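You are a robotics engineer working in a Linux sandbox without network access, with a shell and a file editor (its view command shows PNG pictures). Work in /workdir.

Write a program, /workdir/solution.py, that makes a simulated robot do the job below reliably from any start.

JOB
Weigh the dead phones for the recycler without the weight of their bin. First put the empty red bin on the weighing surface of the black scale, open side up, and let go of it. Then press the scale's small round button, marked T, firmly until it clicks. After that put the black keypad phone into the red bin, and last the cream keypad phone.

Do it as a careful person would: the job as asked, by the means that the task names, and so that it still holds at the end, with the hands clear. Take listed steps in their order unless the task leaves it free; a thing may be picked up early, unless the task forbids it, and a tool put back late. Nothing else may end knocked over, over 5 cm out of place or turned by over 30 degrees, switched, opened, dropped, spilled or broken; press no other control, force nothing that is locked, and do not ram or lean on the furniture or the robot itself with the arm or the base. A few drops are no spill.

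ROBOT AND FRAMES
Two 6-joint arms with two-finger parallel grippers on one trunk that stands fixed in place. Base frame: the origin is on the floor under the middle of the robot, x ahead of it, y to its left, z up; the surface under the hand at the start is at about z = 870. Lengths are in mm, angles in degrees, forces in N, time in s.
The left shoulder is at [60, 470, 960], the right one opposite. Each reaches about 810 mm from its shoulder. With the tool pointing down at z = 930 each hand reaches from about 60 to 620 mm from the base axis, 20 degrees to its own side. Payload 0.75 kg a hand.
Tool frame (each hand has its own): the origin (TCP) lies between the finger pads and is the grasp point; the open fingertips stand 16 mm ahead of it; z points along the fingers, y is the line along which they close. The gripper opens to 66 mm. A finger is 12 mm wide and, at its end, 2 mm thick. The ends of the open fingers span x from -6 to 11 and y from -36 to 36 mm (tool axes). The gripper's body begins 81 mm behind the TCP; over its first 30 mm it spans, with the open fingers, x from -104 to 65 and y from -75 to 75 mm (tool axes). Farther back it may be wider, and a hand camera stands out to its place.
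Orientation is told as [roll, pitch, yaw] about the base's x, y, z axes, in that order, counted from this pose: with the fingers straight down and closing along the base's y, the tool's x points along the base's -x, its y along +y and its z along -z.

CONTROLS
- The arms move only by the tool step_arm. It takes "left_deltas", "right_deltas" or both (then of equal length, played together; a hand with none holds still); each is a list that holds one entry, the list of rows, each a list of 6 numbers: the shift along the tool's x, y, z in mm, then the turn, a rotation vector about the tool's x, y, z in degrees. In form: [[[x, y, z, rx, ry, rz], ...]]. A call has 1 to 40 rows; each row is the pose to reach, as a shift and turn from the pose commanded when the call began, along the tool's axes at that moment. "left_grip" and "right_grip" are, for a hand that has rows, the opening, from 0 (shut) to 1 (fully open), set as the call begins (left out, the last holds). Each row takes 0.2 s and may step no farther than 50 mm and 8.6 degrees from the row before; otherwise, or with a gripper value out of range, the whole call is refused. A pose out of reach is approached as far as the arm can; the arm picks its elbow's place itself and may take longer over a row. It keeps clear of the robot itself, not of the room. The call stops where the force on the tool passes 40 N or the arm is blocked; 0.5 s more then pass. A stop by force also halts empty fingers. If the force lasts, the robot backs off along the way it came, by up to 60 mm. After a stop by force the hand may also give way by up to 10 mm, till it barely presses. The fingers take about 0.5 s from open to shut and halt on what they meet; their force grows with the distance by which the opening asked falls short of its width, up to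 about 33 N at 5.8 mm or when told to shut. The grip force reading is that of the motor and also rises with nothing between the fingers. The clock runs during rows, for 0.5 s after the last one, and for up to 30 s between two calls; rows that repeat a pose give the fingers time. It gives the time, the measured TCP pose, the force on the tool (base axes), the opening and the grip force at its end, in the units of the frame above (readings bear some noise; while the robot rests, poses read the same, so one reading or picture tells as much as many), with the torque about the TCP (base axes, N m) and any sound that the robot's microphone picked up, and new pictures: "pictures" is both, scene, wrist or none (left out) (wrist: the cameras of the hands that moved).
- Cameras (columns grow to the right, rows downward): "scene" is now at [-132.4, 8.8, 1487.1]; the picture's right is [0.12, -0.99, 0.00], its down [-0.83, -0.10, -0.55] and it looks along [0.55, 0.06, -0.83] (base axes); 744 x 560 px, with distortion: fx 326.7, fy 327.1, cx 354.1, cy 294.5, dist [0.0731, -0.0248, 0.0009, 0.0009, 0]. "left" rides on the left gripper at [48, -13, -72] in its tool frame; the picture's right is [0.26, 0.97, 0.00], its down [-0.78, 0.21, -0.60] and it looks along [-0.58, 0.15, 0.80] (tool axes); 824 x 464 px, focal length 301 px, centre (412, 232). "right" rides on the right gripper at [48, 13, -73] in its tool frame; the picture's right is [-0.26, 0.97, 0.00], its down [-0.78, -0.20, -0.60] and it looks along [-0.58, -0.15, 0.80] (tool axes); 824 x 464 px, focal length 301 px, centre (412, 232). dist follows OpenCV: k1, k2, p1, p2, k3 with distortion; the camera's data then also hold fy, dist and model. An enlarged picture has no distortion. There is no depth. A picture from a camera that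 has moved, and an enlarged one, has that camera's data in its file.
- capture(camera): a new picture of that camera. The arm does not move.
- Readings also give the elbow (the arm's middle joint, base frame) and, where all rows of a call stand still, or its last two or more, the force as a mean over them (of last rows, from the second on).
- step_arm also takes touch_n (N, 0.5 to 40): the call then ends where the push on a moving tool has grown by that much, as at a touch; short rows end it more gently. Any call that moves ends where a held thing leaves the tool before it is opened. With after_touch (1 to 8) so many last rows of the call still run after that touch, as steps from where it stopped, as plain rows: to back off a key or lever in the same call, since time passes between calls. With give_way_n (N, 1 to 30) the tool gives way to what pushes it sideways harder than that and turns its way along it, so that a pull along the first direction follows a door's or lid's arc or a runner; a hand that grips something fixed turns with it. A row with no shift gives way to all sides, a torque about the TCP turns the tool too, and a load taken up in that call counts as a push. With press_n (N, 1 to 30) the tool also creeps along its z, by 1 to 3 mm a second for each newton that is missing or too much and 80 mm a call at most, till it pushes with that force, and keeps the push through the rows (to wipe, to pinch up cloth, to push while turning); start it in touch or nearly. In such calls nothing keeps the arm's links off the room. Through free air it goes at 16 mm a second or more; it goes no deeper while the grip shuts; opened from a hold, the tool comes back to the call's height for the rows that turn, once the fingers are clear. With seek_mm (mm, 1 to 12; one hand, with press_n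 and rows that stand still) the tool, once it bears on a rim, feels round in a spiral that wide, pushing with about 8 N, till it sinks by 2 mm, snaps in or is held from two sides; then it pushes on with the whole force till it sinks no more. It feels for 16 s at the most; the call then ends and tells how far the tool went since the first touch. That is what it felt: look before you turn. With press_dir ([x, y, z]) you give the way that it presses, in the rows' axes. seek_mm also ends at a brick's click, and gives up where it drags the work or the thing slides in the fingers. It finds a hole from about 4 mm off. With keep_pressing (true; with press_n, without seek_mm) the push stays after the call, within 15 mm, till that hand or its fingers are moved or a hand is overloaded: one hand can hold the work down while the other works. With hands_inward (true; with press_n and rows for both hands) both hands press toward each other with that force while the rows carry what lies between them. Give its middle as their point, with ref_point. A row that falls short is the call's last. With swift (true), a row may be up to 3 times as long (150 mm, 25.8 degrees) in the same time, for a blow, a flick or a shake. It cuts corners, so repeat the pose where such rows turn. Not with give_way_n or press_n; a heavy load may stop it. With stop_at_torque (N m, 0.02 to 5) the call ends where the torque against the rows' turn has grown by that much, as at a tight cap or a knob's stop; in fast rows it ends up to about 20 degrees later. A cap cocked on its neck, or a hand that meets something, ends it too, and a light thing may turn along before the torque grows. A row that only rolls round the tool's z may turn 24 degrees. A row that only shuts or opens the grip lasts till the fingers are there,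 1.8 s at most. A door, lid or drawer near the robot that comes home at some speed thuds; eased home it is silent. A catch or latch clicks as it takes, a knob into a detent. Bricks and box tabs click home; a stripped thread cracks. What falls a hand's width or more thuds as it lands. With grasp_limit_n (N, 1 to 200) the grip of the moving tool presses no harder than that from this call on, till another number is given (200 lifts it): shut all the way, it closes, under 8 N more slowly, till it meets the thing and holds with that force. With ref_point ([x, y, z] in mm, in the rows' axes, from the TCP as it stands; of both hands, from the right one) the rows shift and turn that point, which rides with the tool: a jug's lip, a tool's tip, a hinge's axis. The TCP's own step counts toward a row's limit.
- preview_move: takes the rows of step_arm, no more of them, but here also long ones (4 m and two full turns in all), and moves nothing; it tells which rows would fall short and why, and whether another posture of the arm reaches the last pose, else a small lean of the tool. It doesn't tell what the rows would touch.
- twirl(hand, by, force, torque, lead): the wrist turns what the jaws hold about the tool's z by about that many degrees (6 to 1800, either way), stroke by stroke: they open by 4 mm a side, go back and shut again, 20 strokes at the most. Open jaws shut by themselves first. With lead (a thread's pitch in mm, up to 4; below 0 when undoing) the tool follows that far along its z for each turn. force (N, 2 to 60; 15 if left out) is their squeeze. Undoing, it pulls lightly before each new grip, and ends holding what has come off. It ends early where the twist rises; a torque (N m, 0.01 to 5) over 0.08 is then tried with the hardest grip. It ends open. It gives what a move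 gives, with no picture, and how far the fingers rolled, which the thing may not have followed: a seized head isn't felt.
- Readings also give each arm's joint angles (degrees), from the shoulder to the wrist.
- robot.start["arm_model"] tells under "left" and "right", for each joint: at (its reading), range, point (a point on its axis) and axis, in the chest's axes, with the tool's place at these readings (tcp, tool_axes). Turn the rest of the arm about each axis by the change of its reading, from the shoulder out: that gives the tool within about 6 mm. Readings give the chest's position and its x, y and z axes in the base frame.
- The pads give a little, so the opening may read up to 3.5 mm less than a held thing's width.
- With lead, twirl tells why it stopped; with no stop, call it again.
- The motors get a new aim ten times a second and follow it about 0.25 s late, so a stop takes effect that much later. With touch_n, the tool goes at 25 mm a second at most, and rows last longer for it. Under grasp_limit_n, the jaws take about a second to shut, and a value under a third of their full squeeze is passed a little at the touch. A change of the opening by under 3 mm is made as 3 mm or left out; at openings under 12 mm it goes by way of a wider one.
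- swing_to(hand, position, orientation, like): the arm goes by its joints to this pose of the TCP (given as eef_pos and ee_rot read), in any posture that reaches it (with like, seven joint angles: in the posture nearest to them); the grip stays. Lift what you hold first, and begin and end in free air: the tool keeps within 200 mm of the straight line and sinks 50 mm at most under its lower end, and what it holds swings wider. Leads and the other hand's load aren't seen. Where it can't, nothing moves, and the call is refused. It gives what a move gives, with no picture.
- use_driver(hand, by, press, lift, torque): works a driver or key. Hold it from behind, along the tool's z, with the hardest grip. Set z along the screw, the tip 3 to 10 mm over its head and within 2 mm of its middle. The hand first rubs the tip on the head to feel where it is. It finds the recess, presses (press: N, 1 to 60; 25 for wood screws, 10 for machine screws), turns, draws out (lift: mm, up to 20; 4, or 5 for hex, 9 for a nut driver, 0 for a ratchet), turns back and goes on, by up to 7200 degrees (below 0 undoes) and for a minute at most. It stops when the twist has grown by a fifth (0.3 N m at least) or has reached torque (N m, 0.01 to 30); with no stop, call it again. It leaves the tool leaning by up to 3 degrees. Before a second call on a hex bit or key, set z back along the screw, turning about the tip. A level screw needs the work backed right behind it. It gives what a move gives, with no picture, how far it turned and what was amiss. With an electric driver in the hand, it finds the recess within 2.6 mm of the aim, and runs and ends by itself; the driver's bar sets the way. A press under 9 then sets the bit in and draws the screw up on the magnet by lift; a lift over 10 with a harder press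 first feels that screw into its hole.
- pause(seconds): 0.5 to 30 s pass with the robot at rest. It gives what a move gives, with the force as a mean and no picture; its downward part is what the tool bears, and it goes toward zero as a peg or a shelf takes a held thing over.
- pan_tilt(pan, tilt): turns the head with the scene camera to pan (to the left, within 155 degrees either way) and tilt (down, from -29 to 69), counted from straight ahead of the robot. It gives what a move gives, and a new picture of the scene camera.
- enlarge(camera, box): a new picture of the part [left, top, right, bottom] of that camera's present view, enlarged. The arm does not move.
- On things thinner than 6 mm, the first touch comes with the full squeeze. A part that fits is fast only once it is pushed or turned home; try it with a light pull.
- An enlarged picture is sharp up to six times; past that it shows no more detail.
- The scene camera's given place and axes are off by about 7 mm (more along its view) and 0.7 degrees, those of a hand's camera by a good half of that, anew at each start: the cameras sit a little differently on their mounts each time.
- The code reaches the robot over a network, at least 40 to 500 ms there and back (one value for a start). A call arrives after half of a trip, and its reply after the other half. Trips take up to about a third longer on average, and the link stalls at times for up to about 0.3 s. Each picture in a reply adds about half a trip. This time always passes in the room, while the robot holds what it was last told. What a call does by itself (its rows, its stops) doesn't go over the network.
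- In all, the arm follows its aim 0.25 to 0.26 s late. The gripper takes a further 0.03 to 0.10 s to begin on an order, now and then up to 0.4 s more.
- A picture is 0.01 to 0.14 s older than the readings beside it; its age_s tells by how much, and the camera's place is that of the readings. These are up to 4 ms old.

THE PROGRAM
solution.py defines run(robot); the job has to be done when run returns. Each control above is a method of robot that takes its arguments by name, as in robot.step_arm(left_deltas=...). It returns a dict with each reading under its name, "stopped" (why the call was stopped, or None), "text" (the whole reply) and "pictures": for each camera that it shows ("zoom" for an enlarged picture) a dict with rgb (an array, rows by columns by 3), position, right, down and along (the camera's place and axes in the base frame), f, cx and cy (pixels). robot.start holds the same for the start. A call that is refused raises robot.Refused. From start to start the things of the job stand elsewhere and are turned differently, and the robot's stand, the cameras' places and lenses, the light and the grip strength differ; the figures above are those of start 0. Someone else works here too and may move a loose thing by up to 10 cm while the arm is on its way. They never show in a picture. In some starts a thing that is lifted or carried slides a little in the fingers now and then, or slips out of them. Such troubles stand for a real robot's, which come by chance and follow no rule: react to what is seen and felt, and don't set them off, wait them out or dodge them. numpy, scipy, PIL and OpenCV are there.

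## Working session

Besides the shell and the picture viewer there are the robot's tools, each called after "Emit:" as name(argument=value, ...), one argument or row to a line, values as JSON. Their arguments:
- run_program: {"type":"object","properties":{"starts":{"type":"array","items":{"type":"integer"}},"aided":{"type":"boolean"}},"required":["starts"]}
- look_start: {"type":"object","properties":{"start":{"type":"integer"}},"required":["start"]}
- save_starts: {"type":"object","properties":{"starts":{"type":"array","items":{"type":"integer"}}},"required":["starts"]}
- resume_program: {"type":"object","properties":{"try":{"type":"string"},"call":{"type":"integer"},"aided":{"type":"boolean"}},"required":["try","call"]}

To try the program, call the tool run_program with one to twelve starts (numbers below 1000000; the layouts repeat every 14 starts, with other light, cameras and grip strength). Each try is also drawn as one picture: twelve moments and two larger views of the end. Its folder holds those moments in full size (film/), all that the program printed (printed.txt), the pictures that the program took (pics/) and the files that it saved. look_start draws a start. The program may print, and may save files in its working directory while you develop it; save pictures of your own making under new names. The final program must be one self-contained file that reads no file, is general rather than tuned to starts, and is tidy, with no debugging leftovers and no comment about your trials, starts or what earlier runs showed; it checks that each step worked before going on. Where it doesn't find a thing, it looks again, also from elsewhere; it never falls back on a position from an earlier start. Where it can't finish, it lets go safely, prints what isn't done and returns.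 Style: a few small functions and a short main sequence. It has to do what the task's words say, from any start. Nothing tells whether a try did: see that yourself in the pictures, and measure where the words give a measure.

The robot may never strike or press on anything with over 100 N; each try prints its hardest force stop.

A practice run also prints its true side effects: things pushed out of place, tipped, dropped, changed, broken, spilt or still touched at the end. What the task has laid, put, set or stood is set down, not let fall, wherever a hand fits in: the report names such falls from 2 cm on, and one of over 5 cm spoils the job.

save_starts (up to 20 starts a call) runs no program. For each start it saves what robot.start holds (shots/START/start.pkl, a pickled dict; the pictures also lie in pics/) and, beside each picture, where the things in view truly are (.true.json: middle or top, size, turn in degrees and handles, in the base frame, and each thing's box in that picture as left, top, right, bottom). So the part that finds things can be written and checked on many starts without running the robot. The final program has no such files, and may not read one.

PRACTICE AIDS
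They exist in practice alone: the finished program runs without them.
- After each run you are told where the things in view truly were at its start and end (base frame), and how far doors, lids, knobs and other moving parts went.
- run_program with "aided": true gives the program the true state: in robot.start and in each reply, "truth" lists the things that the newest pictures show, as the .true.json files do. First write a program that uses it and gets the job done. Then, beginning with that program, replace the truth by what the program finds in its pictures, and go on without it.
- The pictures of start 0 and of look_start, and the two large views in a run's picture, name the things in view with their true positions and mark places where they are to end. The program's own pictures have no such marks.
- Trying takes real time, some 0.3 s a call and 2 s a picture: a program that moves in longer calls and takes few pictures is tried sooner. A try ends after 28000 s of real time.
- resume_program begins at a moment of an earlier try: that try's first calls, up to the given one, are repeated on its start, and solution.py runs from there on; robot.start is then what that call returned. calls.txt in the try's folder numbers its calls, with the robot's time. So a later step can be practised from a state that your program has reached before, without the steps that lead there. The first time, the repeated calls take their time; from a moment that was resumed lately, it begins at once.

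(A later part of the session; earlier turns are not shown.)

```bash
cd /workdir && cat src/a_model.py src/b_vision.py
```

```text
"""Put the red bin on the scale, tare it, then put the black and the cream phone in the bin.

Lengths are in mm, angles in degrees and poses 4x4 matrices. The head camera surveys the counter;
near each target the hand camera measures how far the hand really is from where its motors report it.
The hand frame has its origin between the fingertips, z up the fingers and y along their closing line.
"""
from contextlib import suppress
from dataclasses import dataclass, replace
from functools import cache, partial

import cv2
import numpy as np
from numpy.linalg import inv, norm
from scipy.optimize import differential_evolution
from scipy.spatial.transform import Rotation

UP = np.array([0.0, 0.0, 1.0])
COUNTER_Z = 870.0
OVERHEAD_Z = COUNTER_Z + 135

# Extent along the thing's own x, y and z, radius of its corners, and how far its foot is set in.
SHAPES = {
    "bin": (150, 200, 90, 10, 3.5),
    "scale": (220, 170, 18, 20, 2),
    "display": (25.5, 61, 0, 0, 0),
    "black phone": (108, 47, 14, 9, 2),
    "cream phone": (90, 36, 12, 8, 2),
    "stamp": (36, 64, 78, 6, 0),
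    "cabinet": (160, 396, 298, 2, 0),
    "counter": (580, 600, 0, 0, 0),
}
# Marks on top faces: middle x and y, then extent along x and y.
MARKS = {"scale": (-86, 0, 24, 60), "cream phone": (19.5, 0, 38, 29.5)}
# Points of the scale in its own frame, whose x points away from the display.
DISPLAY = np.array([-86.0, 0.0, 18.0])
BUTTON = np.array([-86.0, -55.0, 21.0])
SEAT = np.array([22.0, 0.0, 18.0])
BIN_WALL = 3.0
DRAWER_HANDLES = 10.0
# The middle of the counter in the cabinet's frame.
COUNTER_MIDDLE = np.array([-190.0, 0.0, 0.0])

# The robot's tool frame and its wrist joint in the hand frame.
TOOL = np.array([[-1.0, 0, 0, 4.5], [0, 1, 0, 0], [0, 0, -1, 16], [0, 0, 0, 1]])
WRIST = np.array([4.5, 0.0, 216.0])
UPPER_ARM, FOREARM = 306.0, 300.0
# How far the wrist may get from the shoulder, and how much of that is left unused where it can be.
REACH, SPARE_REACH = 584.0, 14.0
FULL_OPENING = 66.0
# How far each joint trails its aim through friction, either way, and through sag.
FRICTION = np.array([0.2, 1.25, 0.8, 0.3, 0.5, 0.27])
SAG = np.array([0.0, -0.8, 0.0, 0.0, -0.1, 0.0])


class Trouble(Exception):
    """A step did not work and has to be tried anew."""


# ---------------------------------------------------------------- geometry

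def frame(x=0, y=0, z=0, yaw=0, pitch=0, roll=0):
    """The pose with these coordinates; arrays give arrays of poses."""
    values = np.stack(np.broadcast_arrays(x, y, z, yaw, pitch, roll), axis=-1)
    pose = np.zeros(values.shape[:-1] + (4, 4))
    turns = Rotation.from_euler("ZYX", values[..., 3:].reshape(-1, 3), degrees=True)
    pose[..., :3, :3] = turns.as_matrix().reshape(values.shape[:-1] + (3, 3))
    pose[..., :3, 3], pose[..., 3, 3] = values[..., :3], 1
    return pose


def coordinates(pose):
    return np.r_[pose[:3, 3], Rotation.from_matrix(pose[:3, :3]).as_euler("ZYX", degrees=True)]


def apply(pose, points):
    return points @ pose[..., :3, :3].swapaxes(-1, -2) + pose[..., None, :3, 3]


def nudged(pose, shift, twist=(0, 0, 0)):
    """The pose shifted, and turned about its own origin by a rotation vector, both in base axes."""
    turns = Rotation.from_rotvec(np.reshape(twist, (-1, 3)), degrees=True).as_matrix().reshape(np.shape(twist) + (3,))
    result = pose + frame(*np.moveaxis(shift, -1, 0)) - np.eye(4)
    result[..., :3, :3] = turns @ pose[..., :3, :3]
    return result


def turn_of(pose):
    return Rotation.from_matrix(pose[..., :3, :3]).as_rotvec(degrees=True)


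def wrap(angle, period=360.0):
    return (angle + period / 2) % period - period / 2


def heading(vector):
    return np.degrees(np.arctan2(vector[..., 1], vector[..., 0]))


def unit(vector):
    return vector / (norm(vector, axis=-1, keepdims=True) + 1e-9)


def sine(angle):
    return np.abs(np.sin(np.radians(angle)))


def outline(length, width, radius, spacing=3.0):
    """Points round a rounded rectangle in the plane z = 0, and their outward normals."""
    points, normals = [], []
    corners = np.array([[1, -1, 0], [1, 1, 0], [-1, 1, 0], [-1, -1, 0]]) * [length / 2 - radius, width / 2 - radius, 0]
    for side in range(4):
        first, last = corners[side], corners[(side + 1) % 4]
        count = max(2, int(norm(last - first) / spacing))
        angles = np.r_[np.zeros(count), np.linspace(0, 90, int(1.5 * radius / spacing) + 2)[1:-1]] + 90 * side
        middles = np.linspace(first, last, count)[np.minimum(np.arange(len(angles)), count - 1)]
        normals.append(frame(yaw=angles)[:, :3, 0])
        points.append(middles + radius * normals[-1])
    return np.vstack(points), np.vstack(normals)


@dataclass
class Thing:
    """A known shape standing upright, with the middle of its foot at place."""
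    name: str
    place: np.ndarray
    yaw: float = 0.0
    face_up: bool = True

    @property
    def size(self):
        return np.array(SHAPES[self.name][:3], float)

    @property
    def pose(self):
        return frame(*self.place, self.yaw)

    @property
    def mark(self):
        return MARKS.get(self.name) if self.face_up else None

    def world(self, points):
        return points @ self.pose[:3, :3].T + self.place

    def local(self, points):
        return (points - self.place) @ self.pose[:3, :3]

    def shell(self):
        """Points round the foot and round the top, in the thing's own frame."""
        length, width, height, radius, inset = SHAPES[self.name]
        ring, normals = outline(length, width, radius, max(length, width) / 8)
        top = ring * [0.6, 0.35, 1] if self.name == "stamp" else ring
        return np.vstack([ring - inset * normals, top + height * UP])

    def body(self):
        return self.world(self.shell())

    def outside(self, points):
        """How far points lie outside the footprint; below zero they lie within it."""
        radius, local = SHAPES[self.name][3], self.local(points)
        along, across = (np.abs(local[..., k]) - (self.size[k] / 2 - radius) for k in (0, 1))
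        return beyond(along, across) - radius

    def gap(self, points, hollow=False):
        """Clearance of points from the body, or from within its walls; height counts double."""
        beside = -self.outside(points) - BIN_WALL if hollow else self.outside(points)
        beside -= DRAWER_HANDLES * (self.name == "cabinet")
        return beyond(beside, 2 * (points[..., 2] - self.place[2] - self.size[2]))


def beyond(first, second):
    """Signed distance from a corner, given the signed distances from its two faces."""
    return (np.sqrt(np.maximum(first, 0) ** 2 + np.maximum(second, 0) ** 2)
            + np.minimum(np.maximum(first, second), 0))


def block(near, far):
    """Eight corners of a tapered block, from two sections (z, x from, x to, y from, y to)."""
    return np.array([[s[1 + i], s[3 + j], s[0]] for s in (near, far) for i in (0, 1) for j in (0, 1)], float)


def finger_blocks(opening):
    sections = [(0, -5.5, 5.5, 0, 1.5), (49, -17, 26, 4, 22), (66, -24, 32, 5, 26), (89, -14, 23, 6, 26)]
    blocks = [block(*pair) + [0, opening / 2, 0] for pair in zip(sections, sections[1:])]
    return blocks + [part * [1, -1, 1] for part in blocks]


def body_blocks(side):
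    """The slide, the two cameras and the wrist; side is 1 for the left hand and -1 for the right."""
    return [block((89, -14, 23, -75, 75), (115, -26, 35, -75, 75)),
            block((90, -51, -43, 2, 24), (102, -58, -28, 2, 24)) * [1, -side, 1],
            block((108, 98, 112, -22, 22), (132, 40, 118, -22, 22)),
            block((115, -26, 41, -30, 30), (246, -32, 41, -34, 34))]


def edge_points(blocks, spacing=22.0):
    pairs = [(i, i | bit) for i in range(8) for bit in (1, 2, 4) if not i & bit]
    points = [np.linspace(part[i], part[j], 2 + int(norm(part[i] - part[j]) / spacing))
              for part in blocks for i, j in pairs]
    return np.unique(np.vstack(points), axis=0)


@cache
def finger_points(opening):
    return edge_points(finger_blocks(opening))


# ---------------------------------------------------------------- vision

# How well a thing has to match a picture to count as seen, and to count as seen beyond doubt.
LIKELY, CERTAIN = 0.37, 0.55


@dataclass
class View:
    """An undistorted picture with its camera's pose and a mask of the pixels to trust."""
    rgb: np.ndarray
    pose: np.ndarray
    focal: float
    centre: np.ndarray
    clear: np.ndarray

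    @classmethod
    def of(cls, picture, balance):
        rgb = cv2.GaussianBlur(np.float32(picture["rgb"] * balance), (0, 0), 0.8)
        pose = frame(*picture["position"])
        pose[:3, :3] = Rotation.from_matrix(np.transpose([picture[k] for k in ("right", "down", "along")])).as_matrix()
        return cls(rgb, pose, picture["f"], np.array([picture["cx"], picture["cy"]]) - 0.5, np.ones_like(rgb[..., 0]))

    @property
    def eye(self):
        return self.pose[:3, 3]

    def pixels(self, points):
        seen = (points - self.eye) @ self.pose[:3, :3]
        return np.clip(seen[..., :2] / np.maximum(seen[..., 2:], 0.5) * self.focal + self.centre, -3e4, 3e4)

    def without(self, bodies, margin=4):
        """The same view, with the pixels covered by these convex bodies no longer trusted."""
        clear = self.clear.copy()
        for points in bodies:
            points = points[(points - self.eye) @ self.pose[:3, 2] > 1]
            if len(points) > 2:
                hull = cv2.convexHull(np.int32(self.pixels(points)))
                cv2.fillConvexPoly(clear, hull, 0)
                cv2.polylines(clear, [hull], True, 0, 2 * margin)
        return replace(self, clear=clear)


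def sample(image, pixels):
    return cv2.remap(np.float32(image), np.float32(pixels), None, cv2.INTER_LINEAR)


def white_balance(picture):
    """Channel gains that make the greater part of a picture grey."""
    logs = np.log(picture["rgb"][::4, ::4].reshape(-1, 3) + 4.0)
    return np.exp(-np.median(logs - logs.mean(axis=1, keepdims=True), axis=0))


def colour_mix(name):
    """Weights of red, green and blue under which the named thing is brighter than its surroundings."""
    mixes = {"bin": (1, -1, 0), "cabinet": (-1, 0, 1), "cream phone": (0, 2, -1), "display": (0, 1, 0)}
    return np.array(mixes.get(name, (-0.8, -0.2, 0)))


def tone(rgb, name):
    """A map in which the named thing stands out."""
    logs = np.log(rgb + 8)
    if name == "stamp":
        return np.clip((logs @ [0, 1, -1] - 0.15) / 0.15, 0, 1) * (logs @ [1, -1, 0] > 0.1)
    level = logs @ colour_mix(name)
    if name == "bin":
        return np.clip((level - 0.45) / 0.3, 0, 1)
    if name == "cabinet":
        span = rgb.shape[1] // 9 | 1
        bars = np.pad(np.float32(np.clip((level - 0.35) / 0.2, 0, 1)), span)
        return cv2.morphologyEx(bars, cv2.MORPH_CLOSE, np.ones((span, span)))[span:-span, span:-span]
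    return level


def template(thing, eye, cell):
    """How a thing looks when the picture is spread on the plane of its top, and where that counts."""
    top = thing.place + thing.size[2] * UP
    shell = thing.body()
    spread = eye + (shell - eye) * (top[2] - eye[2]) / (shell[:, 2:] - eye[2]) - top
    if thing.name == "cream phone":
        spread = spread[len(spread) // 2:]
    border = 12 if thing.size[0] < 120 else 24
    half = int((np.abs(spread[:, :2]).max() + border) / cell) + 1

    def drawn(points):
        image = np.zeros((2 * half + 1,) * 2, np.uint8)
        return cv2.fillConvexPoly(image, cv2.convexHull(np.int32((points[:, :2] / cell + half) * 16)), 1, shift=4)

    values = np.float32(drawn(spread))
    support = cv2.distanceTransform(1 - drawn(spread), cv2.DIST_L2, 3) <= border / cell
    if thing.mark:
        ring = outline(*thing.mark[2:], 0)[0] + [*thing.mark[:2], 0]
        values[drawn(thing.world(ring) - thing.place) > 0] = -0.3 if thing.name == "scale" else -1.5
    return values * support, np.float32(support)


def search(view, guess, reach, turns):
    """The best match within reach of a guess, turned by one of turns, and its correlation."""
    cell = max(1.5, reach / 130, guess.size[:2].max() / 60)
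    half = int((reach + 0.8 * guess.size[:2].max() + guess.size[2]) / cell)
    offsets = np.stack(np.meshgrid(*[np.arange(-half, half + 1) * cell] * 2, [0.0]), -1)[:, :, 0]
    pixels = view.pixels(guess.place + guess.size[2] * UP + offsets)
    known = np.float32(sample(view.clear, pixels) > 0.99)
    image = sample(tone(view.rgb * view.clear[..., None], guess.name), pixels) * known
    best = (guess, -1.0)
    for angle in turns:
        thing = replace(guess, yaw=guess.yaw + angle)
        values, support = template(thing, view.eye, cell)
        pairs = [(known, support), (image, support), (image ** 2, support),
                 (known, values), (known, values ** 2), (image, values)]
        count, *sums = (cv2.filter2D(a, -1, b / support.sum(), borderType=cv2.BORDER_CONSTANT) for a, b in pairs)
        count = np.maximum(count, 0.02)
        mean, square, want, want_square, product = (total / count for total in sums)
        spread = (np.abs(square - mean ** 2) + 0.01) * (np.abs(want_square - want ** 2) + 0.02)
        score = (product - mean * want) / np.sqrt(spread) * np.minimum(1, count / (0.5 if reach < 100 else 0.9)) ** 0.5
        score[np.abs(offsets).max(axis=-1) > reach] = -1
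        peak = np.unravel_index(score.argmax(), score.shape)
        if score[peak] > best[1]:
            best = (replace(thing, place=guess.place + offsets[peak]), float(score[peak]))
    return best


def thing_edges(thing, eye):
    """Points on a thing's visible edges, the edges' directions, and the way its tone falls across them."""
    length, width, height, radius, inset = SHAPES[thing.name]
    points, normals = outline(length, width, radius, min(3, (length + width) / 60))
    sight = thing.local(eye) - points - height * UP
    facing = np.sum(sight * normals, axis=1, keepdims=True)
    foot = (facing * height > inset * sight[:, 2:]) & (thing.name != "cream phone")
    bevel = 2.0 if "phone" in thing.name or thing.name == "scale" else 0.0
    grazing = unit(sight[:, 2:] * normals + np.where(facing > 0, 0.6 * sight[:, 2:], -facing) * UP)
    points = points + np.where(foot, -inset * normals, height * UP + bevel * (grazing - normals - UP))
    if thing.mark:
        ring, outward = outline(*thing.mark[2:], 0, 1.5)
        points, normals = np.vstack([points, ring + [*thing.mark[:2], height]]), np.vstack([normals, -outward])
    normals = thing.world(normals) - thing.place
    return thing.world(points), np.cross(UP, normals), normals


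def fingertip_edges(opening):
    """The same for the outline of both fingertips, in the hand frame."""
    corners = np.array([(-10.1, 13.1, 26), (-5.3, 0.3, 0), (5.2, 0.2, 0), (13.6, 2.4, 26)]) + [0, opening / 2, 0]
    points = np.vstack([np.linspace(a, b, 16)[2:-2] for a, b in zip(corners, corners[1:])])
    along = np.repeat(unit(np.diff(corners, axis=0)), 12, axis=0)
    outward = np.repeat([[-1.0, 0, -0.5], [0, -1.0, 0], [0.5, -1.0, 0]], 12, axis=0)
    return [np.vstack([part, part * [1, -1, 1]]) for part in (points, along, outward)]


def edge_normals(view, points, along, outward):
    pixels = view.pixels(points)
    normals = unit(view.pixels(points + 0.1 * along) - pixels)[:, ::-1] * [1, -1]
    return normals * np.sign(np.sum(normals * (view.pixels(points + 0.1 * outward) - pixels), axis=1, keepdims=True))


def edge_offsets(view, name, pixels, normals, span):
    """Offset and weight of the nearest fitting edge across each pixel, and whether that pixel is seen."""
    steps = np.arange(-span - 1, span + 1.25, 0.5)
    lines = pixels[:, None] + steps[:, None] * normals[:, None]
    rgb, trusted = sample(view.rgb, lines), sample(view.clear, lines) > 0.99
    profile = rgb @ colour_mix(name) / (rgb.mean(axis=(1, 2))[:, None] + 10)
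    fall = (profile[:, :-4] - profile[:, 4:]) * (trusted[:, :-4] & trusted[:, 4:])
    seen, steps = trusted[:, np.abs(steps) <= 2].all(axis=1), steps[2:-2]
    peak = np.clip((fall * np.exp(-0.5 * (steps / span) ** 2)).argmax(axis=1), 1, len(steps) - 2)
    before, strength, after = (fall[np.arange(len(peak)), peak + k] for k in (-1, 0, 1))
    nudge = np.clip(0.25 * (after - before) / np.maximum(2 * strength - before - after, 1e-3), -0.75, 0.75)
    return steps[peak] + nudge, np.clip(strength / 0.15 - 0.3, 0, 1) * seen, seen


def align(view, name, edges, start, pivot, leeway, spans=(20, 14, 10, 6, 4, 3, 3)):
    """The motion near start that lays edges on the picture, the share of them that then fit, and how unlikely it is.

    edges gives them for a place of the eye; leeway holds the likely size of each of the motion's
    coordinates in the pivot's frame.
    """
    def motion(by):
        return pivot @ frame(*(by * leeway).T) @ inv(pivot)

    change = coordinates(inv(pivot) @ start @ pivot) / leeway
    for span in spans:
        points, along, outward = edges(apply(inv(motion(change)), view.eye[None])[0])
        moved, turn = apply(motion(change), points), motion(change)[:3, :3].T
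        pixels, normals = view.pixels(moved), edge_normals(view, moved, along @ turn, outward @ turn)
        offsets, weight, seen = edge_offsets(view, name, pixels, normals, span)
        slopes = np.sum((view.pixels(apply(motion(change + 0.01 * np.eye(6)), points)) - pixels) * normals, -1) / 0.01
        step = np.zeros(6)
        for _ in range(5):
            miss = offsets - step @ slopes
            weighted = slopes * weight / (1 + (miss / (0.25 * span)) ** 2) ** 2 / 6
            step = np.linalg.solve(weighted @ slopes.T + np.eye(6), weighted @ offsets - change)
        change += step
    return motion(change), np.sum((np.abs(miss) < 1.5) & (weight > 0.3)) / max(seen.sum(), 30), norm(change)


def mounting(view, opening):
    """The hand camera's pose in the hand frame as its own fingertips show it, and how well they fit."""
    edges = fingertip_edges(opening)
    normals = edge_normals(view, *edges)
    shifts = np.stack(np.meshgrid(*[np.arange(-12, 12.1, 0.8)] * 3), -1).reshape(-1, 1, 3)
    pixels, grey = view.pixels(edges[0] + shifts), np.log(view.rgb.mean(axis=2) + 15)
    rise = sample(grey, pixels + 2 * normals) - sample(grey, pixels - 2 * normals)
    view = replace(view, pose=frame(*-shifts[np.clip(rise, -0.1, 0.5).mean(axis=1).argmax(), 0]) @ view.pose)
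    motion, fitting, _ = align(view, "fingers", lambda eye: edges, frame(), frame(), [2] * 3 + [0.3] * 3, (4, 3, 3))
    return inv(motion) @ view.pose, fitting


def displacement(view, thing, reach, leeway, pivot):
    """The motion from where a thing is expected to where the view shows it, its match and its fit."""
    tilts = [(0, 0), (6, 0), (-6, 0), (0, 6), (0, -6)] if leeway[4] > 1 else [(0, 0)]
    starts, scores = [frame()], []
    for pitch, roll in tilts:
        tilt = pivot @ frame(pitch=pitch, roll=roll) @ inv(pivot)
        rough, score = search(replace(view, pose=inv(tilt) @ view.pose), thing, reach, range(-9, 10, 3))
        starts.append(tilt @ rough.pose @ inv(thing.pose))
        scores.append(score)
    results = [align(view, thing.name, partial(thing_edges, thing), start, pivot, leeway) for start in starts]
    motion, fitting, _ = max(results, key=lambda result: result[1] - 0.02 * result[2])
    return motion, max(scores), fitting


def refined(view, thing):
    """A thing as the view shows it at the same height, how sure that is, and how much higher it seems."""
    motion, score, fitting = displacement(view, thing, 20, [10, 10, 15, 5, 1, 1], thing.pose)
    seen = coordinates(motion @ thing.pose)
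    place = view.eye + (seen[:3] - view.eye) * (thing.place[2] - view.eye[2]) / (seen[2] - view.eye[2])
    return replace(thing, place=place, yaw=seen[3]), score * fitting, seen[2] - thing.place[2]


def locate(view, guess, reach, turns):
    """The same for the best match within reach of a guess."""
    thing, _ = search(view, guess, reach, turns)
    if thing.size[2] > 50:
        # A tall thing's outline depends on where it stands, so the search is repeated from there.
        thing, _ = search(view, replace(thing, yaw=guess.yaw), 60, turns)
        thing, score = search(view, thing, 60, range(-12, 13, 6))
        if thing.name == "stamp":
            return thing, 1.2 * score, 0.0
    matches = [thing]
    if thing.mark:
        matches.append(replace(thing, place=thing.world(np.array([2 * thing.mark[0], 0, 0])), yaw=thing.yaw + 180))
    return max((refined(view, match) for match in matches), key=lambda result: result[1])


class Scene:
    """What the cameras have found on the counter."""
    TURNS = {"bin": range(0, 180, 15), "scale": range(-45, 46, 15), "cabinet": range(-24, 25, 8), "stamp": [0],
             "black phone": range(0, 180, 15), "cream phone": range(0, 360, 15)}

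    def __init__(self, robot):
        self.robot, self.things, self.unseen, self.head_error = robot, {}, set(self.TURNS), None

    def __getitem__(self, name):
        return self.things[name]

    @property
    def counter(self):
        return Thing("counter", self["cabinet"].world(COUNTER_MIDDLE), self["cabinet"].yaw)

    def note(self, thing):
        self.things[thing.name] = thing
        self.unseen.discard(thing.name)

    def forget(self, name):
        self.things.pop(name, None)
        self.unseen.add(name)

    def others(self, *names):
        return [thing for name, thing in self.things.items() if name not in names]

    def stowed(self, name):
        return name != "bin" and name in self.things and self[name].place[2] > COUNTER_Z + 10

    def head_view(self, pan):
        wide = self.robot.pan_tilt(pan=pan, tilt=46)["pictures"]["scene"]
        box = np.array([-0.68, -0.56, 0.68, 0.46]) * wide["f"] + [wide["cx"], wide["cy"]] * 2
        box = np.clip(box, 0, wide["rgb"].shape[1::-1] * 2).astype(int).tolist()
        view = View.of(self.robot.enlarge(camera="scene", box=box)["pictures"]["zoom"], white_balance(wide))
        if self.head_error is None:
            self.find(view, "bin")
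            self.head_error = self.find(view, "scale")
        return replace(view, pose=nudged(view.pose, -(self.head_error or 0) * UP))

    def guesses(self, name):
        """Where and how widely to search for a thing: where it last was, then everywhere."""
        if name in self.things:
            yield self[name], 20, [0]
        small = (name == "stamp" or "phone" in name) and "cabinet" in self.things
        middle, reach = (self.counter.place, 310) if small else (np.array([480.0, 0.0, COUNTER_Z]), 360)
        yield from [(Thing(name, middle), reach, self.TURNS[name])] * 4

    def find(self, view, name):
        """Note where a view shows a thing. Gives how much higher it seems, or None if it is not seen."""
        plainer = list(self.TURNS)[:list(self.TURNS).index(name)]
        view = view.without([self[other].body() for other in plainer if other not in self.unseen], 2)
        on_counter = "phone" in name and "cabinet" in self.things
        if on_counter:
            view = replace(view, clear=view.clear - view.without([self.counter.body()], 0).clear)
        for face_up in (True, False) if name == "cream phone" else (True,):
            rest = view
            for guess, reach, turns in self.guesses(name):
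                thing, certainty, rise = locate(rest, replace(guess, face_up=face_up), reach, turns)
                TRACE('find', name, face_up, reach, thing.place, round(thing.yaw), round(certainty, 2))
                astray = on_counter and self.counter.outside(thing.place) > -5
                if certainty > (LIKELY if reach > 100 else CERTAIN) and not astray:
                    self.note(self.at_true_height(view, thing))
                    return rise
                if reach > 100:
                    rest = rest.without([thing.body()])
        return None

    def at_true_height(self, view, thing):
        """The bin located anew, on the scale if it lies over that and else on the counter."""
        if thing.name != "bin" or "scale" not in self.things:
            return thing
        height = COUNTER_Z + SEAT[2] * (self["scale"].outside(thing.place) < 25)
        return locate(view, replace(thing, place=np.r_[thing.place[:2], height]), 40, [0])[0]

    def confirm(self, thing):
        """Make sure that the head camera does not show the thing anywhere else."""
        seen, certainty, _ = locate(self.head_view(2), thing, 120, range(-15, 16, 15))
        TRACE('confirm', thing.name, seen.place - thing.place, certainty)
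        if certainty > CERTAIN and norm(seen.place - thing.place) > 10:
            raise Trouble(f"the {thing.name} has been moved")

    def find_in_bin(self, view, name):
        """Whether a view from above shows a phone's colour on the floor of the bin."""
        box = self["bin"]
        points = box.world(np.mgrid[-66:67:2, -90:91:2, 14:15].reshape(3, -1).T)
        at_rim = points + (view.eye - points) * (box.size[2] - 14) / (view.eye[2] - points[0, 2])
        pixels = view.pixels(points)[None]
        seen = (sample(view.clear, pixels)[0] > 0.99) & (box.outside(at_rim) < -12)
        rgb = sample(view.rgb, pixels)[0]
        red = tone(rgb, "bin") > 0.3
        bright = rgb[:, 1] > np.median(rgb[red, 0]) if red.any() else red
        patch = points[seen & ~red & (bright == (name == "cream phone"))]
        TRACE('in bin', name, len(patch), seen.sum(), (seen & ~red).sum())
        if len(patch) < 100:
            return False
        middle = np.r_[np.median(patch[:, :2], axis=0), box.place[2] + BIN_WALL]
        if not self.stowed(name) or self[name].outside(middle) > 10:
            self.note(Thing(name, middle, heading(np.linalg.eigh(np.cov(patch[:, :2].T))[1][:, 1])))
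        return True

    def survey(self):
        """Find everything with the head camera, turning the head as long as something is not seen."""
        self.unseen = {name for name in self.TURNS if not self.stowed(name)}
        for pan in (2, -12, 16):
            view = self.head_view(pan)
            for name in filter(self.unseen.__contains__, self.TURNS):
                self.find(view, name)
            if not self.unseen:
                return
        for name in self.unseen & {"bin", "scale", "cabinet"}:
            raise Trouble(f"the {name} is not to be seen")
```

```bash
cd /workdir && cat src/c_arm.py src/d_plan.py
```

```text
# ---------------------------------------------------------------- the arms

def eased(count):
    return (1 - np.cos(np.linspace(0, np.pi, count + 1)[1:])) / 2


def strides(poses):
    """Shift and turn of the tool from each pose to the next."""
    steps = inv(poses[:-1] @ TOOL) @ poses[1:] @ TOOL
    return norm(steps[:, :3, 3], axis=1), norm(turn_of(steps), axis=1)


class Hand:
    """One arm with its gripper and camera. Poses are true ones: the measured error is allowed for."""

    def __init__(self, robot, name):
        self.robot, self.name, self.reading = robot, name, robot.start
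        self.side = 1 if name == "left" else -1
        self.shoulder = np.add(robot.start["chest position"], robot.start["arm_model"][name]["point"][1])
        self.home = frame(255, 440 * self.side, COUNTER_Z + 195)
        self.body = edge_points(body_blocks(self.side))
        self.aim, self.reach = self.read_pose, REACH
        self.sag, self.friction, self.slack = SAG.copy(), FRICTION.copy(), np.zeros(6)
        self.shift, self.twist = np.zeros(3), np.zeros(3)
        self.mount = self.balance = None
        self.load = self.hold = None
        self.clicked = False

    @property
    def read_pose(self):
        place, angles = self.reading[f"{self.name}_eef_pos"], self.reading[f"{self.name}_ee_rot"]
        return frame(*place, *angles[::-1]) @ frame(*-TOOL[:3, 3])

    @property
    def pose(self):
        return nudged(self.read_pose, self.shift, self.twist)

    @property
    def opening(self):
        return self.reading[f"{self.name}_opening"]

    def points(self, opening):
        return np.vstack([finger_points(round(opening)), self.body])

    def wrist(self, poses):
        """The way from the shoulder to the wrist joint."""
        return apply(nudged(poses, -self.shift, -self.twist), WRIST[None])[..., 0, :] - self.shoulder

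    def within_reach(self, poses, spare=0.0, ahead=0.0):
        """The poses, leaned as far as the arm's length needs about a point so far ahead of the fingertips."""
        pivot = frame(z=-ahead)
        for _ in range(6):
            wrist = self.wrist(poses)
            excess = np.maximum(norm(wrist, axis=-1, keepdims=True) - self.reach + spare, 0)
            if excess.max() < 0.5:
                break
            lean = np.minimum(62 * excess / (WRIST[2] + ahead), 15)
            poses = nudged(poses @ pivot, np.zeros(3), unit(np.cross(wrist, poses[..., :3, 2])) * lean) @ inv(pivot)
        return poses

    def joints(self, poses):
        """Joint angles, from the shoulder out, for poses as the motors read them."""
        wrist = apply(poses, WRIST[None])[..., 0, :] - self.shoulder
        span = np.minimum(norm(wrist, axis=-1), UPPER_ARM + FOREARM - 0.1)
        upper = np.arccos((UPPER_ARM ** 2 + span ** 2 - FOREARM ** 2) / (2 * UPPER_ARM * span))
        upper = -np.degrees(upper + np.arcsin(unit(wrist)[..., 2]))
        elbow = np.degrees(np.arccos((span ** 2 - UPPER_ARM ** 2 - FOREARM ** 2) / (2 * UPPER_ARM * FOREARM)))
        rest = inv(frame(yaw=heading(wrist), pitch=upper + elbow)) @ poses @ frame(pitch=90)
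        rest = Rotation.from_matrix(rest[..., :3, :3].reshape(-1, 3, 3)).as_euler("XYX", degrees=True)
        return np.concatenate([np.stack([heading(wrist), upper, elbow], -1), rest.reshape(wrist.shape)], -1)

    def poses_at(self, joints):
        waist, upper, elbow, forearm, pitch, roll = joints.T
        return (frame(*self.shoulder, waist, upper) @ frame(UPPER_ARM, pitch=elbow) @ frame(FOREARM, roll=forearm)
                @ frame(pitch=pitch, roll=roll) @ frame(pitch=-90) @ frame(*-WRIST))

    def spelled(self, pose):
        """A pose's coordinates, its yaw counted the way round that the last joint can turn."""
        values, outward = coordinates(pose), heading(pose[:3, 3] - self.shoulder)
        values[3] = outward + wrap(values[3] - outward)
        return values

    def command(self, poses, **options):
        """Send poses to the arm as they are."""
        steps = inv(self.aim @ TOOL) @ poses @ TOOL
        rows = np.c_[steps[:, :3, 3], turn_of(steps)].tolist()
        try:
            self.reading = self.robot.step_arm(**{f"{self.name}_deltas": [rows]}, **options)
        except self.robot.Refused as refusal:
            raise Trouble(f"a move of the {self.name} arm was refused: {refusal}") from refusal
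        self.aim = poses[-1]
        self.clicked |= "click" in self.reading["text"]
        if self.reading["stopped"]:
            self.aim, self.slack = self.read_pose, np.zeros(6)
            raise Trouble(f"the {self.name} arm was stopped: {self.reading['stopped']}")

    def lead(self, poses, free):
        """Move along poses, leading each joint by its lag; a move through free air teaches that lag."""
        wanted = self.joints(nudged(self.within_reach(poses), -self.shift, -self.twist))
        aims = [self.joints(self.aim)]
        for joints, step in zip(wanted, np.diff([self.joints(self.read_pose), *wanted], axis=0)):
            self.slack = np.clip(self.slack + step / 0.08, -1, 1)
            ends = np.array([aims[-1], joints + self.sag + self.friction * self.slack])
            shift, turn = strides(self.poses_at(ends))
            aims.extend(np.linspace(*ends, 2 + int(max(shift[0] / 42, turn[0] / 7.5)))[1:])
        for first in range(1, len(aims), 40):
            self.command(self.poses_at(np.array(aims[first:first + 40])))
        if free:
            miss = np.clip(wanted[-1] - self.joints(self.read_pose), -2, 2)
            self.sag += 0.7 * miss
            self.friction = np.clip(self.friction + 0.3 * miss * self.slack, 0.5 * FRICTION, 1.6 * FRICTION)

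    def follow(self, poses, free=True):
        """Move along poses. A stretched arm's friction reads as a high force, so it goes on less stretched."""
        for tries_left in (2, 1, 0):
            try:
                return self.lead(poses, free)
            except Trouble:
                if not tries_left or "force" not in self.reading["stopped"] or norm(self.wrist(self.pose)) < 545:
                    raise
                self.reach = max(self.reach - 6, REACH - 24)
                poses = poses[norm((poses - self.pose)[:, :3, 3], axis=1).argmin():]

    def go(self, goal, step=10.0, free=True):
        """Move straight to a pose."""
        start, end = self.spelled(self.pose), self.spelled(goal)
        count = 2 + int(max(norm((end - start)[:3]) / step, norm((end - start)[3:]) / 3))
        self.follow(frame(*(start + np.outer(eased(count), end - start)).T), free)

    def grip(self, opening):
        self.command(np.array([self.aim] * 3), **{f"{self.name}_grip": min(opening / FULL_OPENING, 1.0)})

    def picture(self):
        return self.robot.capture(camera=self.name)["pictures"][self.name]

    def calibrate(self):
        """Find how the camera really sits on the hand, turning the hand for a better background if need be."""
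        found = []
        for yaw in (0, 40, -40):
            self.go(self.home @ frame(yaw=yaw), 20)
            picture = self.picture()
            self.balance = white_balance(picture)
            view = View.of(picture, self.balance)
            found.append(mounting(replace(view, pose=inv(self.read_pose) @ view.pose), self.opening))
            if found[-1][1] > 0.8:
                break
        self.mount = max(found, key=lambda result: result[1])[0]

    def view(self, picture, pose):
        """The picture as seen from a hand at that pose, without the fingers."""
        view = replace(View.of(picture, self.balance), pose=pose @ self.mount)
        return view.without([apply(pose, part) for part in finger_blocks(self.opening)], 6)

    def sight(self, picture, thing, hiding, leeway):
        """Correct the hand's pose by a thing whose place is known; hiding are the things that may cover it."""
        view = self.view(picture, self.pose).without([other.body() for other in hiding], 6)
        if self.load:
            view = view.without([apply(self.pose @ inv(self.hold), self.load.shell())], 10)
        likely = np.array([9, 9, 6, 4, 3.5, 3.5]) * (leeway / 45) ** 0.5
        motion, score, fitting = displacement(view, thing, leeway + 15, likely, frame(*self.pose[:3, 3]))
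        pose = inv(motion) @ self.pose
        TRACE('sight', self, view, thing, motion, score, fitting)
        if score < 0.4 or fitting < 0.55 or norm((pose - self.pose)[:3, 3]) > leeway:
            raise Trouble(f"the {thing.name} is not where it was expected")
        self.shift, self.twist = (pose - self.read_pose)[:3, 3], turn_of(pose @ inv(self.read_pose))

    def holding(self):
        width = BIN_WALL if self.load.name == "bin" else self.load.size[1]
        return self.opening > 0.8 and abs(self.opening - width) < 9

    def check_load(self, picture):
        """Make sure that the fingers still hold their load, and see how a phone now sits in them."""
        if not self.holding():
            raise Trouble(f"the {self.load.name} is not in the fingers")
        if self.load.name != "bin":
            pose = self.load.pose @ self.hold
            view = self.view(picture, pose)
            motion, score, fitting = displacement(view, self.load, 20, [5, 3, 4, 3, 5, 3], pose)
            TRACE('load', self, view, self.load, motion, score, fitting)
            if score > 0.35 and fitting > 0.55:
                self.hold = inv(motion @ self.load.pose) @ pose
# ---------------------------------------------------------------- planning

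# Side, place along it, lean, roll and skew of a grip.
HOLD_BOUNDS = [(0, 7.99), (-30, 30), (-45, 45), (-8, 8), (-20, 20)]


@dataclass
class Plan:
    """Which hand takes a thing at which pose, how it then holds it, and at which spot of which site it leaves it."""
    hand: Hand
    grasp: np.ndarray
    hold: np.ndarray
    site: Thing
    spot: np.ndarray
    cost: float


def cheapest(cost, bounds, rounds, tries=1):
    """The parameters within bounds that cost least, and that cost; cost takes one array a parameter."""
    results = []
    for seed in range(tries):
        results.append(differential_evolution(
            lambda values: cost(*values), bounds, strategy="currenttobest1bin", maxiter=rounds, popsize=13, tol=0,
            mutation=(0.4, 0.9), recombination=0.85, seed=seed, polish=False, vectorized=True, updating="deferred"))
        if not 35 < results[-1].fun < 300:
            break
    best = min(results, key=lambda result: result.fun)
    return best.x, best.fun


def crowding(points, obstacles, hollow=False, ease=4.5):
    """A cost that rises steeply as sets of points near obstacles, and passes 100 where they touch."""
    gaps = np.array([thing.gap(points, hollow and thing.name == "bin").min(axis=-1) for thing in obstacles]) / ease
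    return 100 * np.where(gaps > 0, np.exp(-np.abs(gaps)), 1 - gaps).sum(axis=0)


def strain(hand, poses, opening, obstacles, touched, hollow=False):
    """What speaks against a hand at poses and on its way down to them; only the fingers may meet touched."""
    excess = norm(hand.wrist(poses), axis=-1) - hand.reach
    cost = (0.5 * np.maximum(excess + SPARE_REACH, 0) + 4 * np.maximum(excess, 0)
            + 4 * np.maximum(np.abs(hand.joints(poses)[..., 3:]) - [120, 118, 158], 0).sum(axis=-1))
    way = np.array([nudged(poses, lift * UP) for lift in ((0, 35, 70) if hollow else (0, 50))])
    cost += crowding(apply(hand.within_reach(way), hand.points(opening)), obstacles, hollow).max(axis=0)
    return cost + crowding(apply(poses, hand.body), touched)


def grip_opening(thing):
    return 44.0 if thing.name == "bin" else min(thing.size[1] + 20, FULL_OPENING)


def release_opening(thing):
    return 36.0 if thing.name == "bin" else thing.size[1] + 11


def holds(thing, side, along, lean, roll, skew):
    """The poses into which the closing fingers turn a thing, the hand's poses in its frame, and their cost."""
    side = np.floor(side)
    if thing.name == "bin":
        wall = np.where(side % 2, thing.size[1], thing.size[0]) / 2 - BIN_WALL
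        hold = frame(yaw=90 * side) @ frame(wall, along, thing.size[2] - 40, 90 + 180 * (side // 4), lean)
        return thing.pose[None], hold, 0.8 * np.abs(along) + 0.3 * np.abs(lean) + 6 * (side % 2)
    place, height = along * thing.size[0] / 100, 1.5 + 4 * sine(lean) + thing.size[1] / 2 * sine(roll)
    return (thing.pose @ frame(place, yaw=skew) @ frame(-place), frame(place, 0, height, 180 * (side // 4), lean, roll),
            0.025 * along ** 2 + 0.01 * lean ** 2 + 3 * np.abs(roll) + 1.5 * np.abs(skew))


def spot_bounds(site, middle=np.zeros(6), leeway=(300, 300, 200)):
    """The ranges of x, y, yaw, tilt and drop for spots on a site, within leeway of given coordinates."""
    room = np.r_[(site.size[:2] - (180 if site.name == "counter" else 50)) / 2, 360]
    middle = np.clip(middle[[0, 1, 3]], -room, room)
    return [*zip(np.maximum(middle - leeway, -room), np.minimum(middle + leeway, room)), (-15, 15), (0, 24)]


def spots(scene, thing, site, x, y, yaw, tilt, drop):
    """Poses in which to let go of a thing on the scale, in the bin or on the counter, and their cost."""
    if site.name == "scale":
        return site.pose @ frame(*SEAT, 180 * np.round(yaw / 180)), 0 * yaw
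    fall = drop + thing.size[0] / 2 * sine(tilt)
    poses = site.pose @ frame(x, y, fall + BIN_WALL * (site.name == "bin"), yaw, tilt)
    for lower in scene.others(thing.name):
        if site.name == "bin" and scene.stowed(lower.name):
            poses = nudged(poses, lower.size[2] * UP)
            fall = fall + lower.size[2] * np.clip(lower.outside(poses[..., :3, 3]) / 20 + 0.7, 0, 1)
    return poses, 0.7 * fall + 0.04 * fall ** 2 + 4 * np.maximum(fall - 16, 0)


def pick_cost(hand, scene, thing, poses):
    return strain(hand, poses, grip_opening(thing), scene.others(thing.name), [thing, scene.counter])


def release_cost(hand, scene, thing, site, spot, hold):
    obstacles = [other for other in scene.others(thing.name)
                 if site.name == "counter" or not (other.name == "scale" or scene.stowed(other.name))]
    return (strain(hand, spot @ hold, release_opening(thing), obstacles, [scene.counter], site.name == "bin")
            + crowding(apply(spot, thing.shell()), obstacles, site.name == "bin", 3.5))


def turning(first, second):
    return np.abs(wrap(heading(first[..., :3, 0]) - heading(second[..., :3, 0])))


def plan_transfer(hand, scene, thing, site, taker=None):
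    """The best way for a hand to take a thing to a site, from where the taker, if any, can take it on."""
    others = scene.others(thing.name)

    def cost(*values):
        turned, hold, awkward = holds(thing, *values[:5])
        spot, untidy = spots(scene, thing, site, *values[5:10])
        total = (awkward + pick_cost(hand, scene, thing, turned @ hold) + 0.03 * turning(turned, spot)
                 + np.maximum(crowding(apply(turned, thing.shell()), others) - crowding(thing.body(), others), 0)
                 + untidy + release_cost(hand, scene, thing, site, spot, hold))
        if taker:
            flat = spots(scene, thing, site, *values[5:8], 0, 0)[0]
            _, hold, awkward = holds(thing, 0, 0, values[10], 0, 0)
            total += 5 * awkward + pick_cost(taker, scene, thing, flat @ hold)
            total += crowding(apply(flat, thing.shell()), others, ease=10.0)
        return total

    values, least = cheapest(cost, HOLD_BOUNDS + spot_bounds(site) + [(-25, 25)] * bool(taker), 110, 3)
    turned, hold, _ = holds(thing, *values[:5, None])
    return Plan(hand, (turned @ hold)[0], hold[0], site, spots(scene, thing, site, *values[5:10])[0], least)


def plan_release(hand, scene, site, planned):
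    """The best spot near the planned one for what the hand holds, as it really holds it."""
    def cost(*values):
        spot, untidy = spots(scene, hand.load, site, *values)
        return (untidy + release_cost(hand, scene, hand.load, site, spot, hand.hold)
                + 0.2 * (turning(planned, spot) + norm((spot - planned)[..., :2, 3], axis=-1)))

    values, least = cheapest(cost, spot_bounds(site, coordinates(inv(site.pose) @ planned), (60, 60, 45)), 40)
    TRACE('release', values, least)
    if least > 180:
        raise Trouble(f"there is no room to set the {hand.load.name} down")
    return spots(scene, hand.load, site, *values)[0]


def plan_press(hand, scene):
    """The best pose for pushing the button down with shut fingers, and its cost."""
    def poses(yaw, lean, roll):
        return scene["scale"].pose @ frame(*BUTTON + 4 * UP, yaw, lean, roll)

    def cost(yaw, lean, roll):
        pose = poses(yaw, lean, roll)
        return (strain(hand, pose, 0, scene.others("scale"), [scene["scale"]])
                + crowding(apply(pose, hand.points(0)), [scene["bin"]], ease=9.0)
                + 0.3 * np.abs(yaw) + 0.02 * (lean ** 2 + roll ** 2) + 0.05 * norm(hand.wrist(pose), axis=-1))

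    values, least = cheapest(cost, [(-40, 40), (-30, 5), (-25, 25)], 40)
    return poses(*values), least


def route(hand, goal, obstacles):
    """Poses from where the hand is to a goal, along a curve bent clear of the obstacles."""
    start, end, points = hand.spelled(hand.pose), hand.spelled(goal), hand.points(hand.opening)
    if hand.load:
        points = np.vstack([points, apply(inv(hand.hold), hand.load.shell())])

    def curve(times, *bend):
        controls = [start + np.stack([*bend[k:k + 3], *[0 * bend[0]] * 3], -1) for k in (0, 4)]
        controls = [control + (end - start) * np.stack([0 * bend[0] + share] * 3 + [bend[k]] * 3, -1)
                    for control, share, k in zip(controls, (1 / 3, 2 / 3), (3, 7))]
        t = times[:, None, None]
        values = (1 - t) ** 3 * start + 3 * t * (1 - t) * ((1 - t) * controls[0] + t * controls[1]) + t ** 3 * end
        return hand.within_reach(frame(*np.moveaxis(values, -1, 0)), SPARE_REACH)

    def cost(*bend):
        poses = curve(np.linspace(0, 1, 14), *bend)
        length = norm(np.diff(poses[..., :3, 3], axis=0), axis=-1).sum(axis=0)
        inward = np.maximum(230 - poses[..., 0, 3], 0).max(axis=0)
        return 0.03 * length + inward + crowding(apply(poses, points), obstacles, ease=10.0).mean(axis=0)

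    bend = np.array([0, 0, 0, 1 / 3, 0, 0, 0, 2 / 3])[:, None]
    if crowding(apply(curve(np.linspace(0, 1, 20), *bend), points), obstacles, ease=10.0).max() > 8:
        bend = cheapest(cost, [(-250, 60), (-120, 120), (-40, 200), (0, 1)] * 2, 16)[0][:, None]
    poses = curve(np.linspace(0, 1, 40), *bend)[:, 0]
    crowded = crowding(apply(poses, points), obstacles)
    TRACE('route', bend.T, crowded.max(), crowded[[0, -1]])
    if crowded.max() > max(70, 1.1 * crowded[0], 1.1 * crowded[-1]):
        raise Trouble(f"the {hand.name} hand has no clear way")
    shifts, turns = strides(poses)
    return curve(eased(3 + int(max(shifts.sum() / 20, turns.sum() / 4))), *bend)[:, 0]
```

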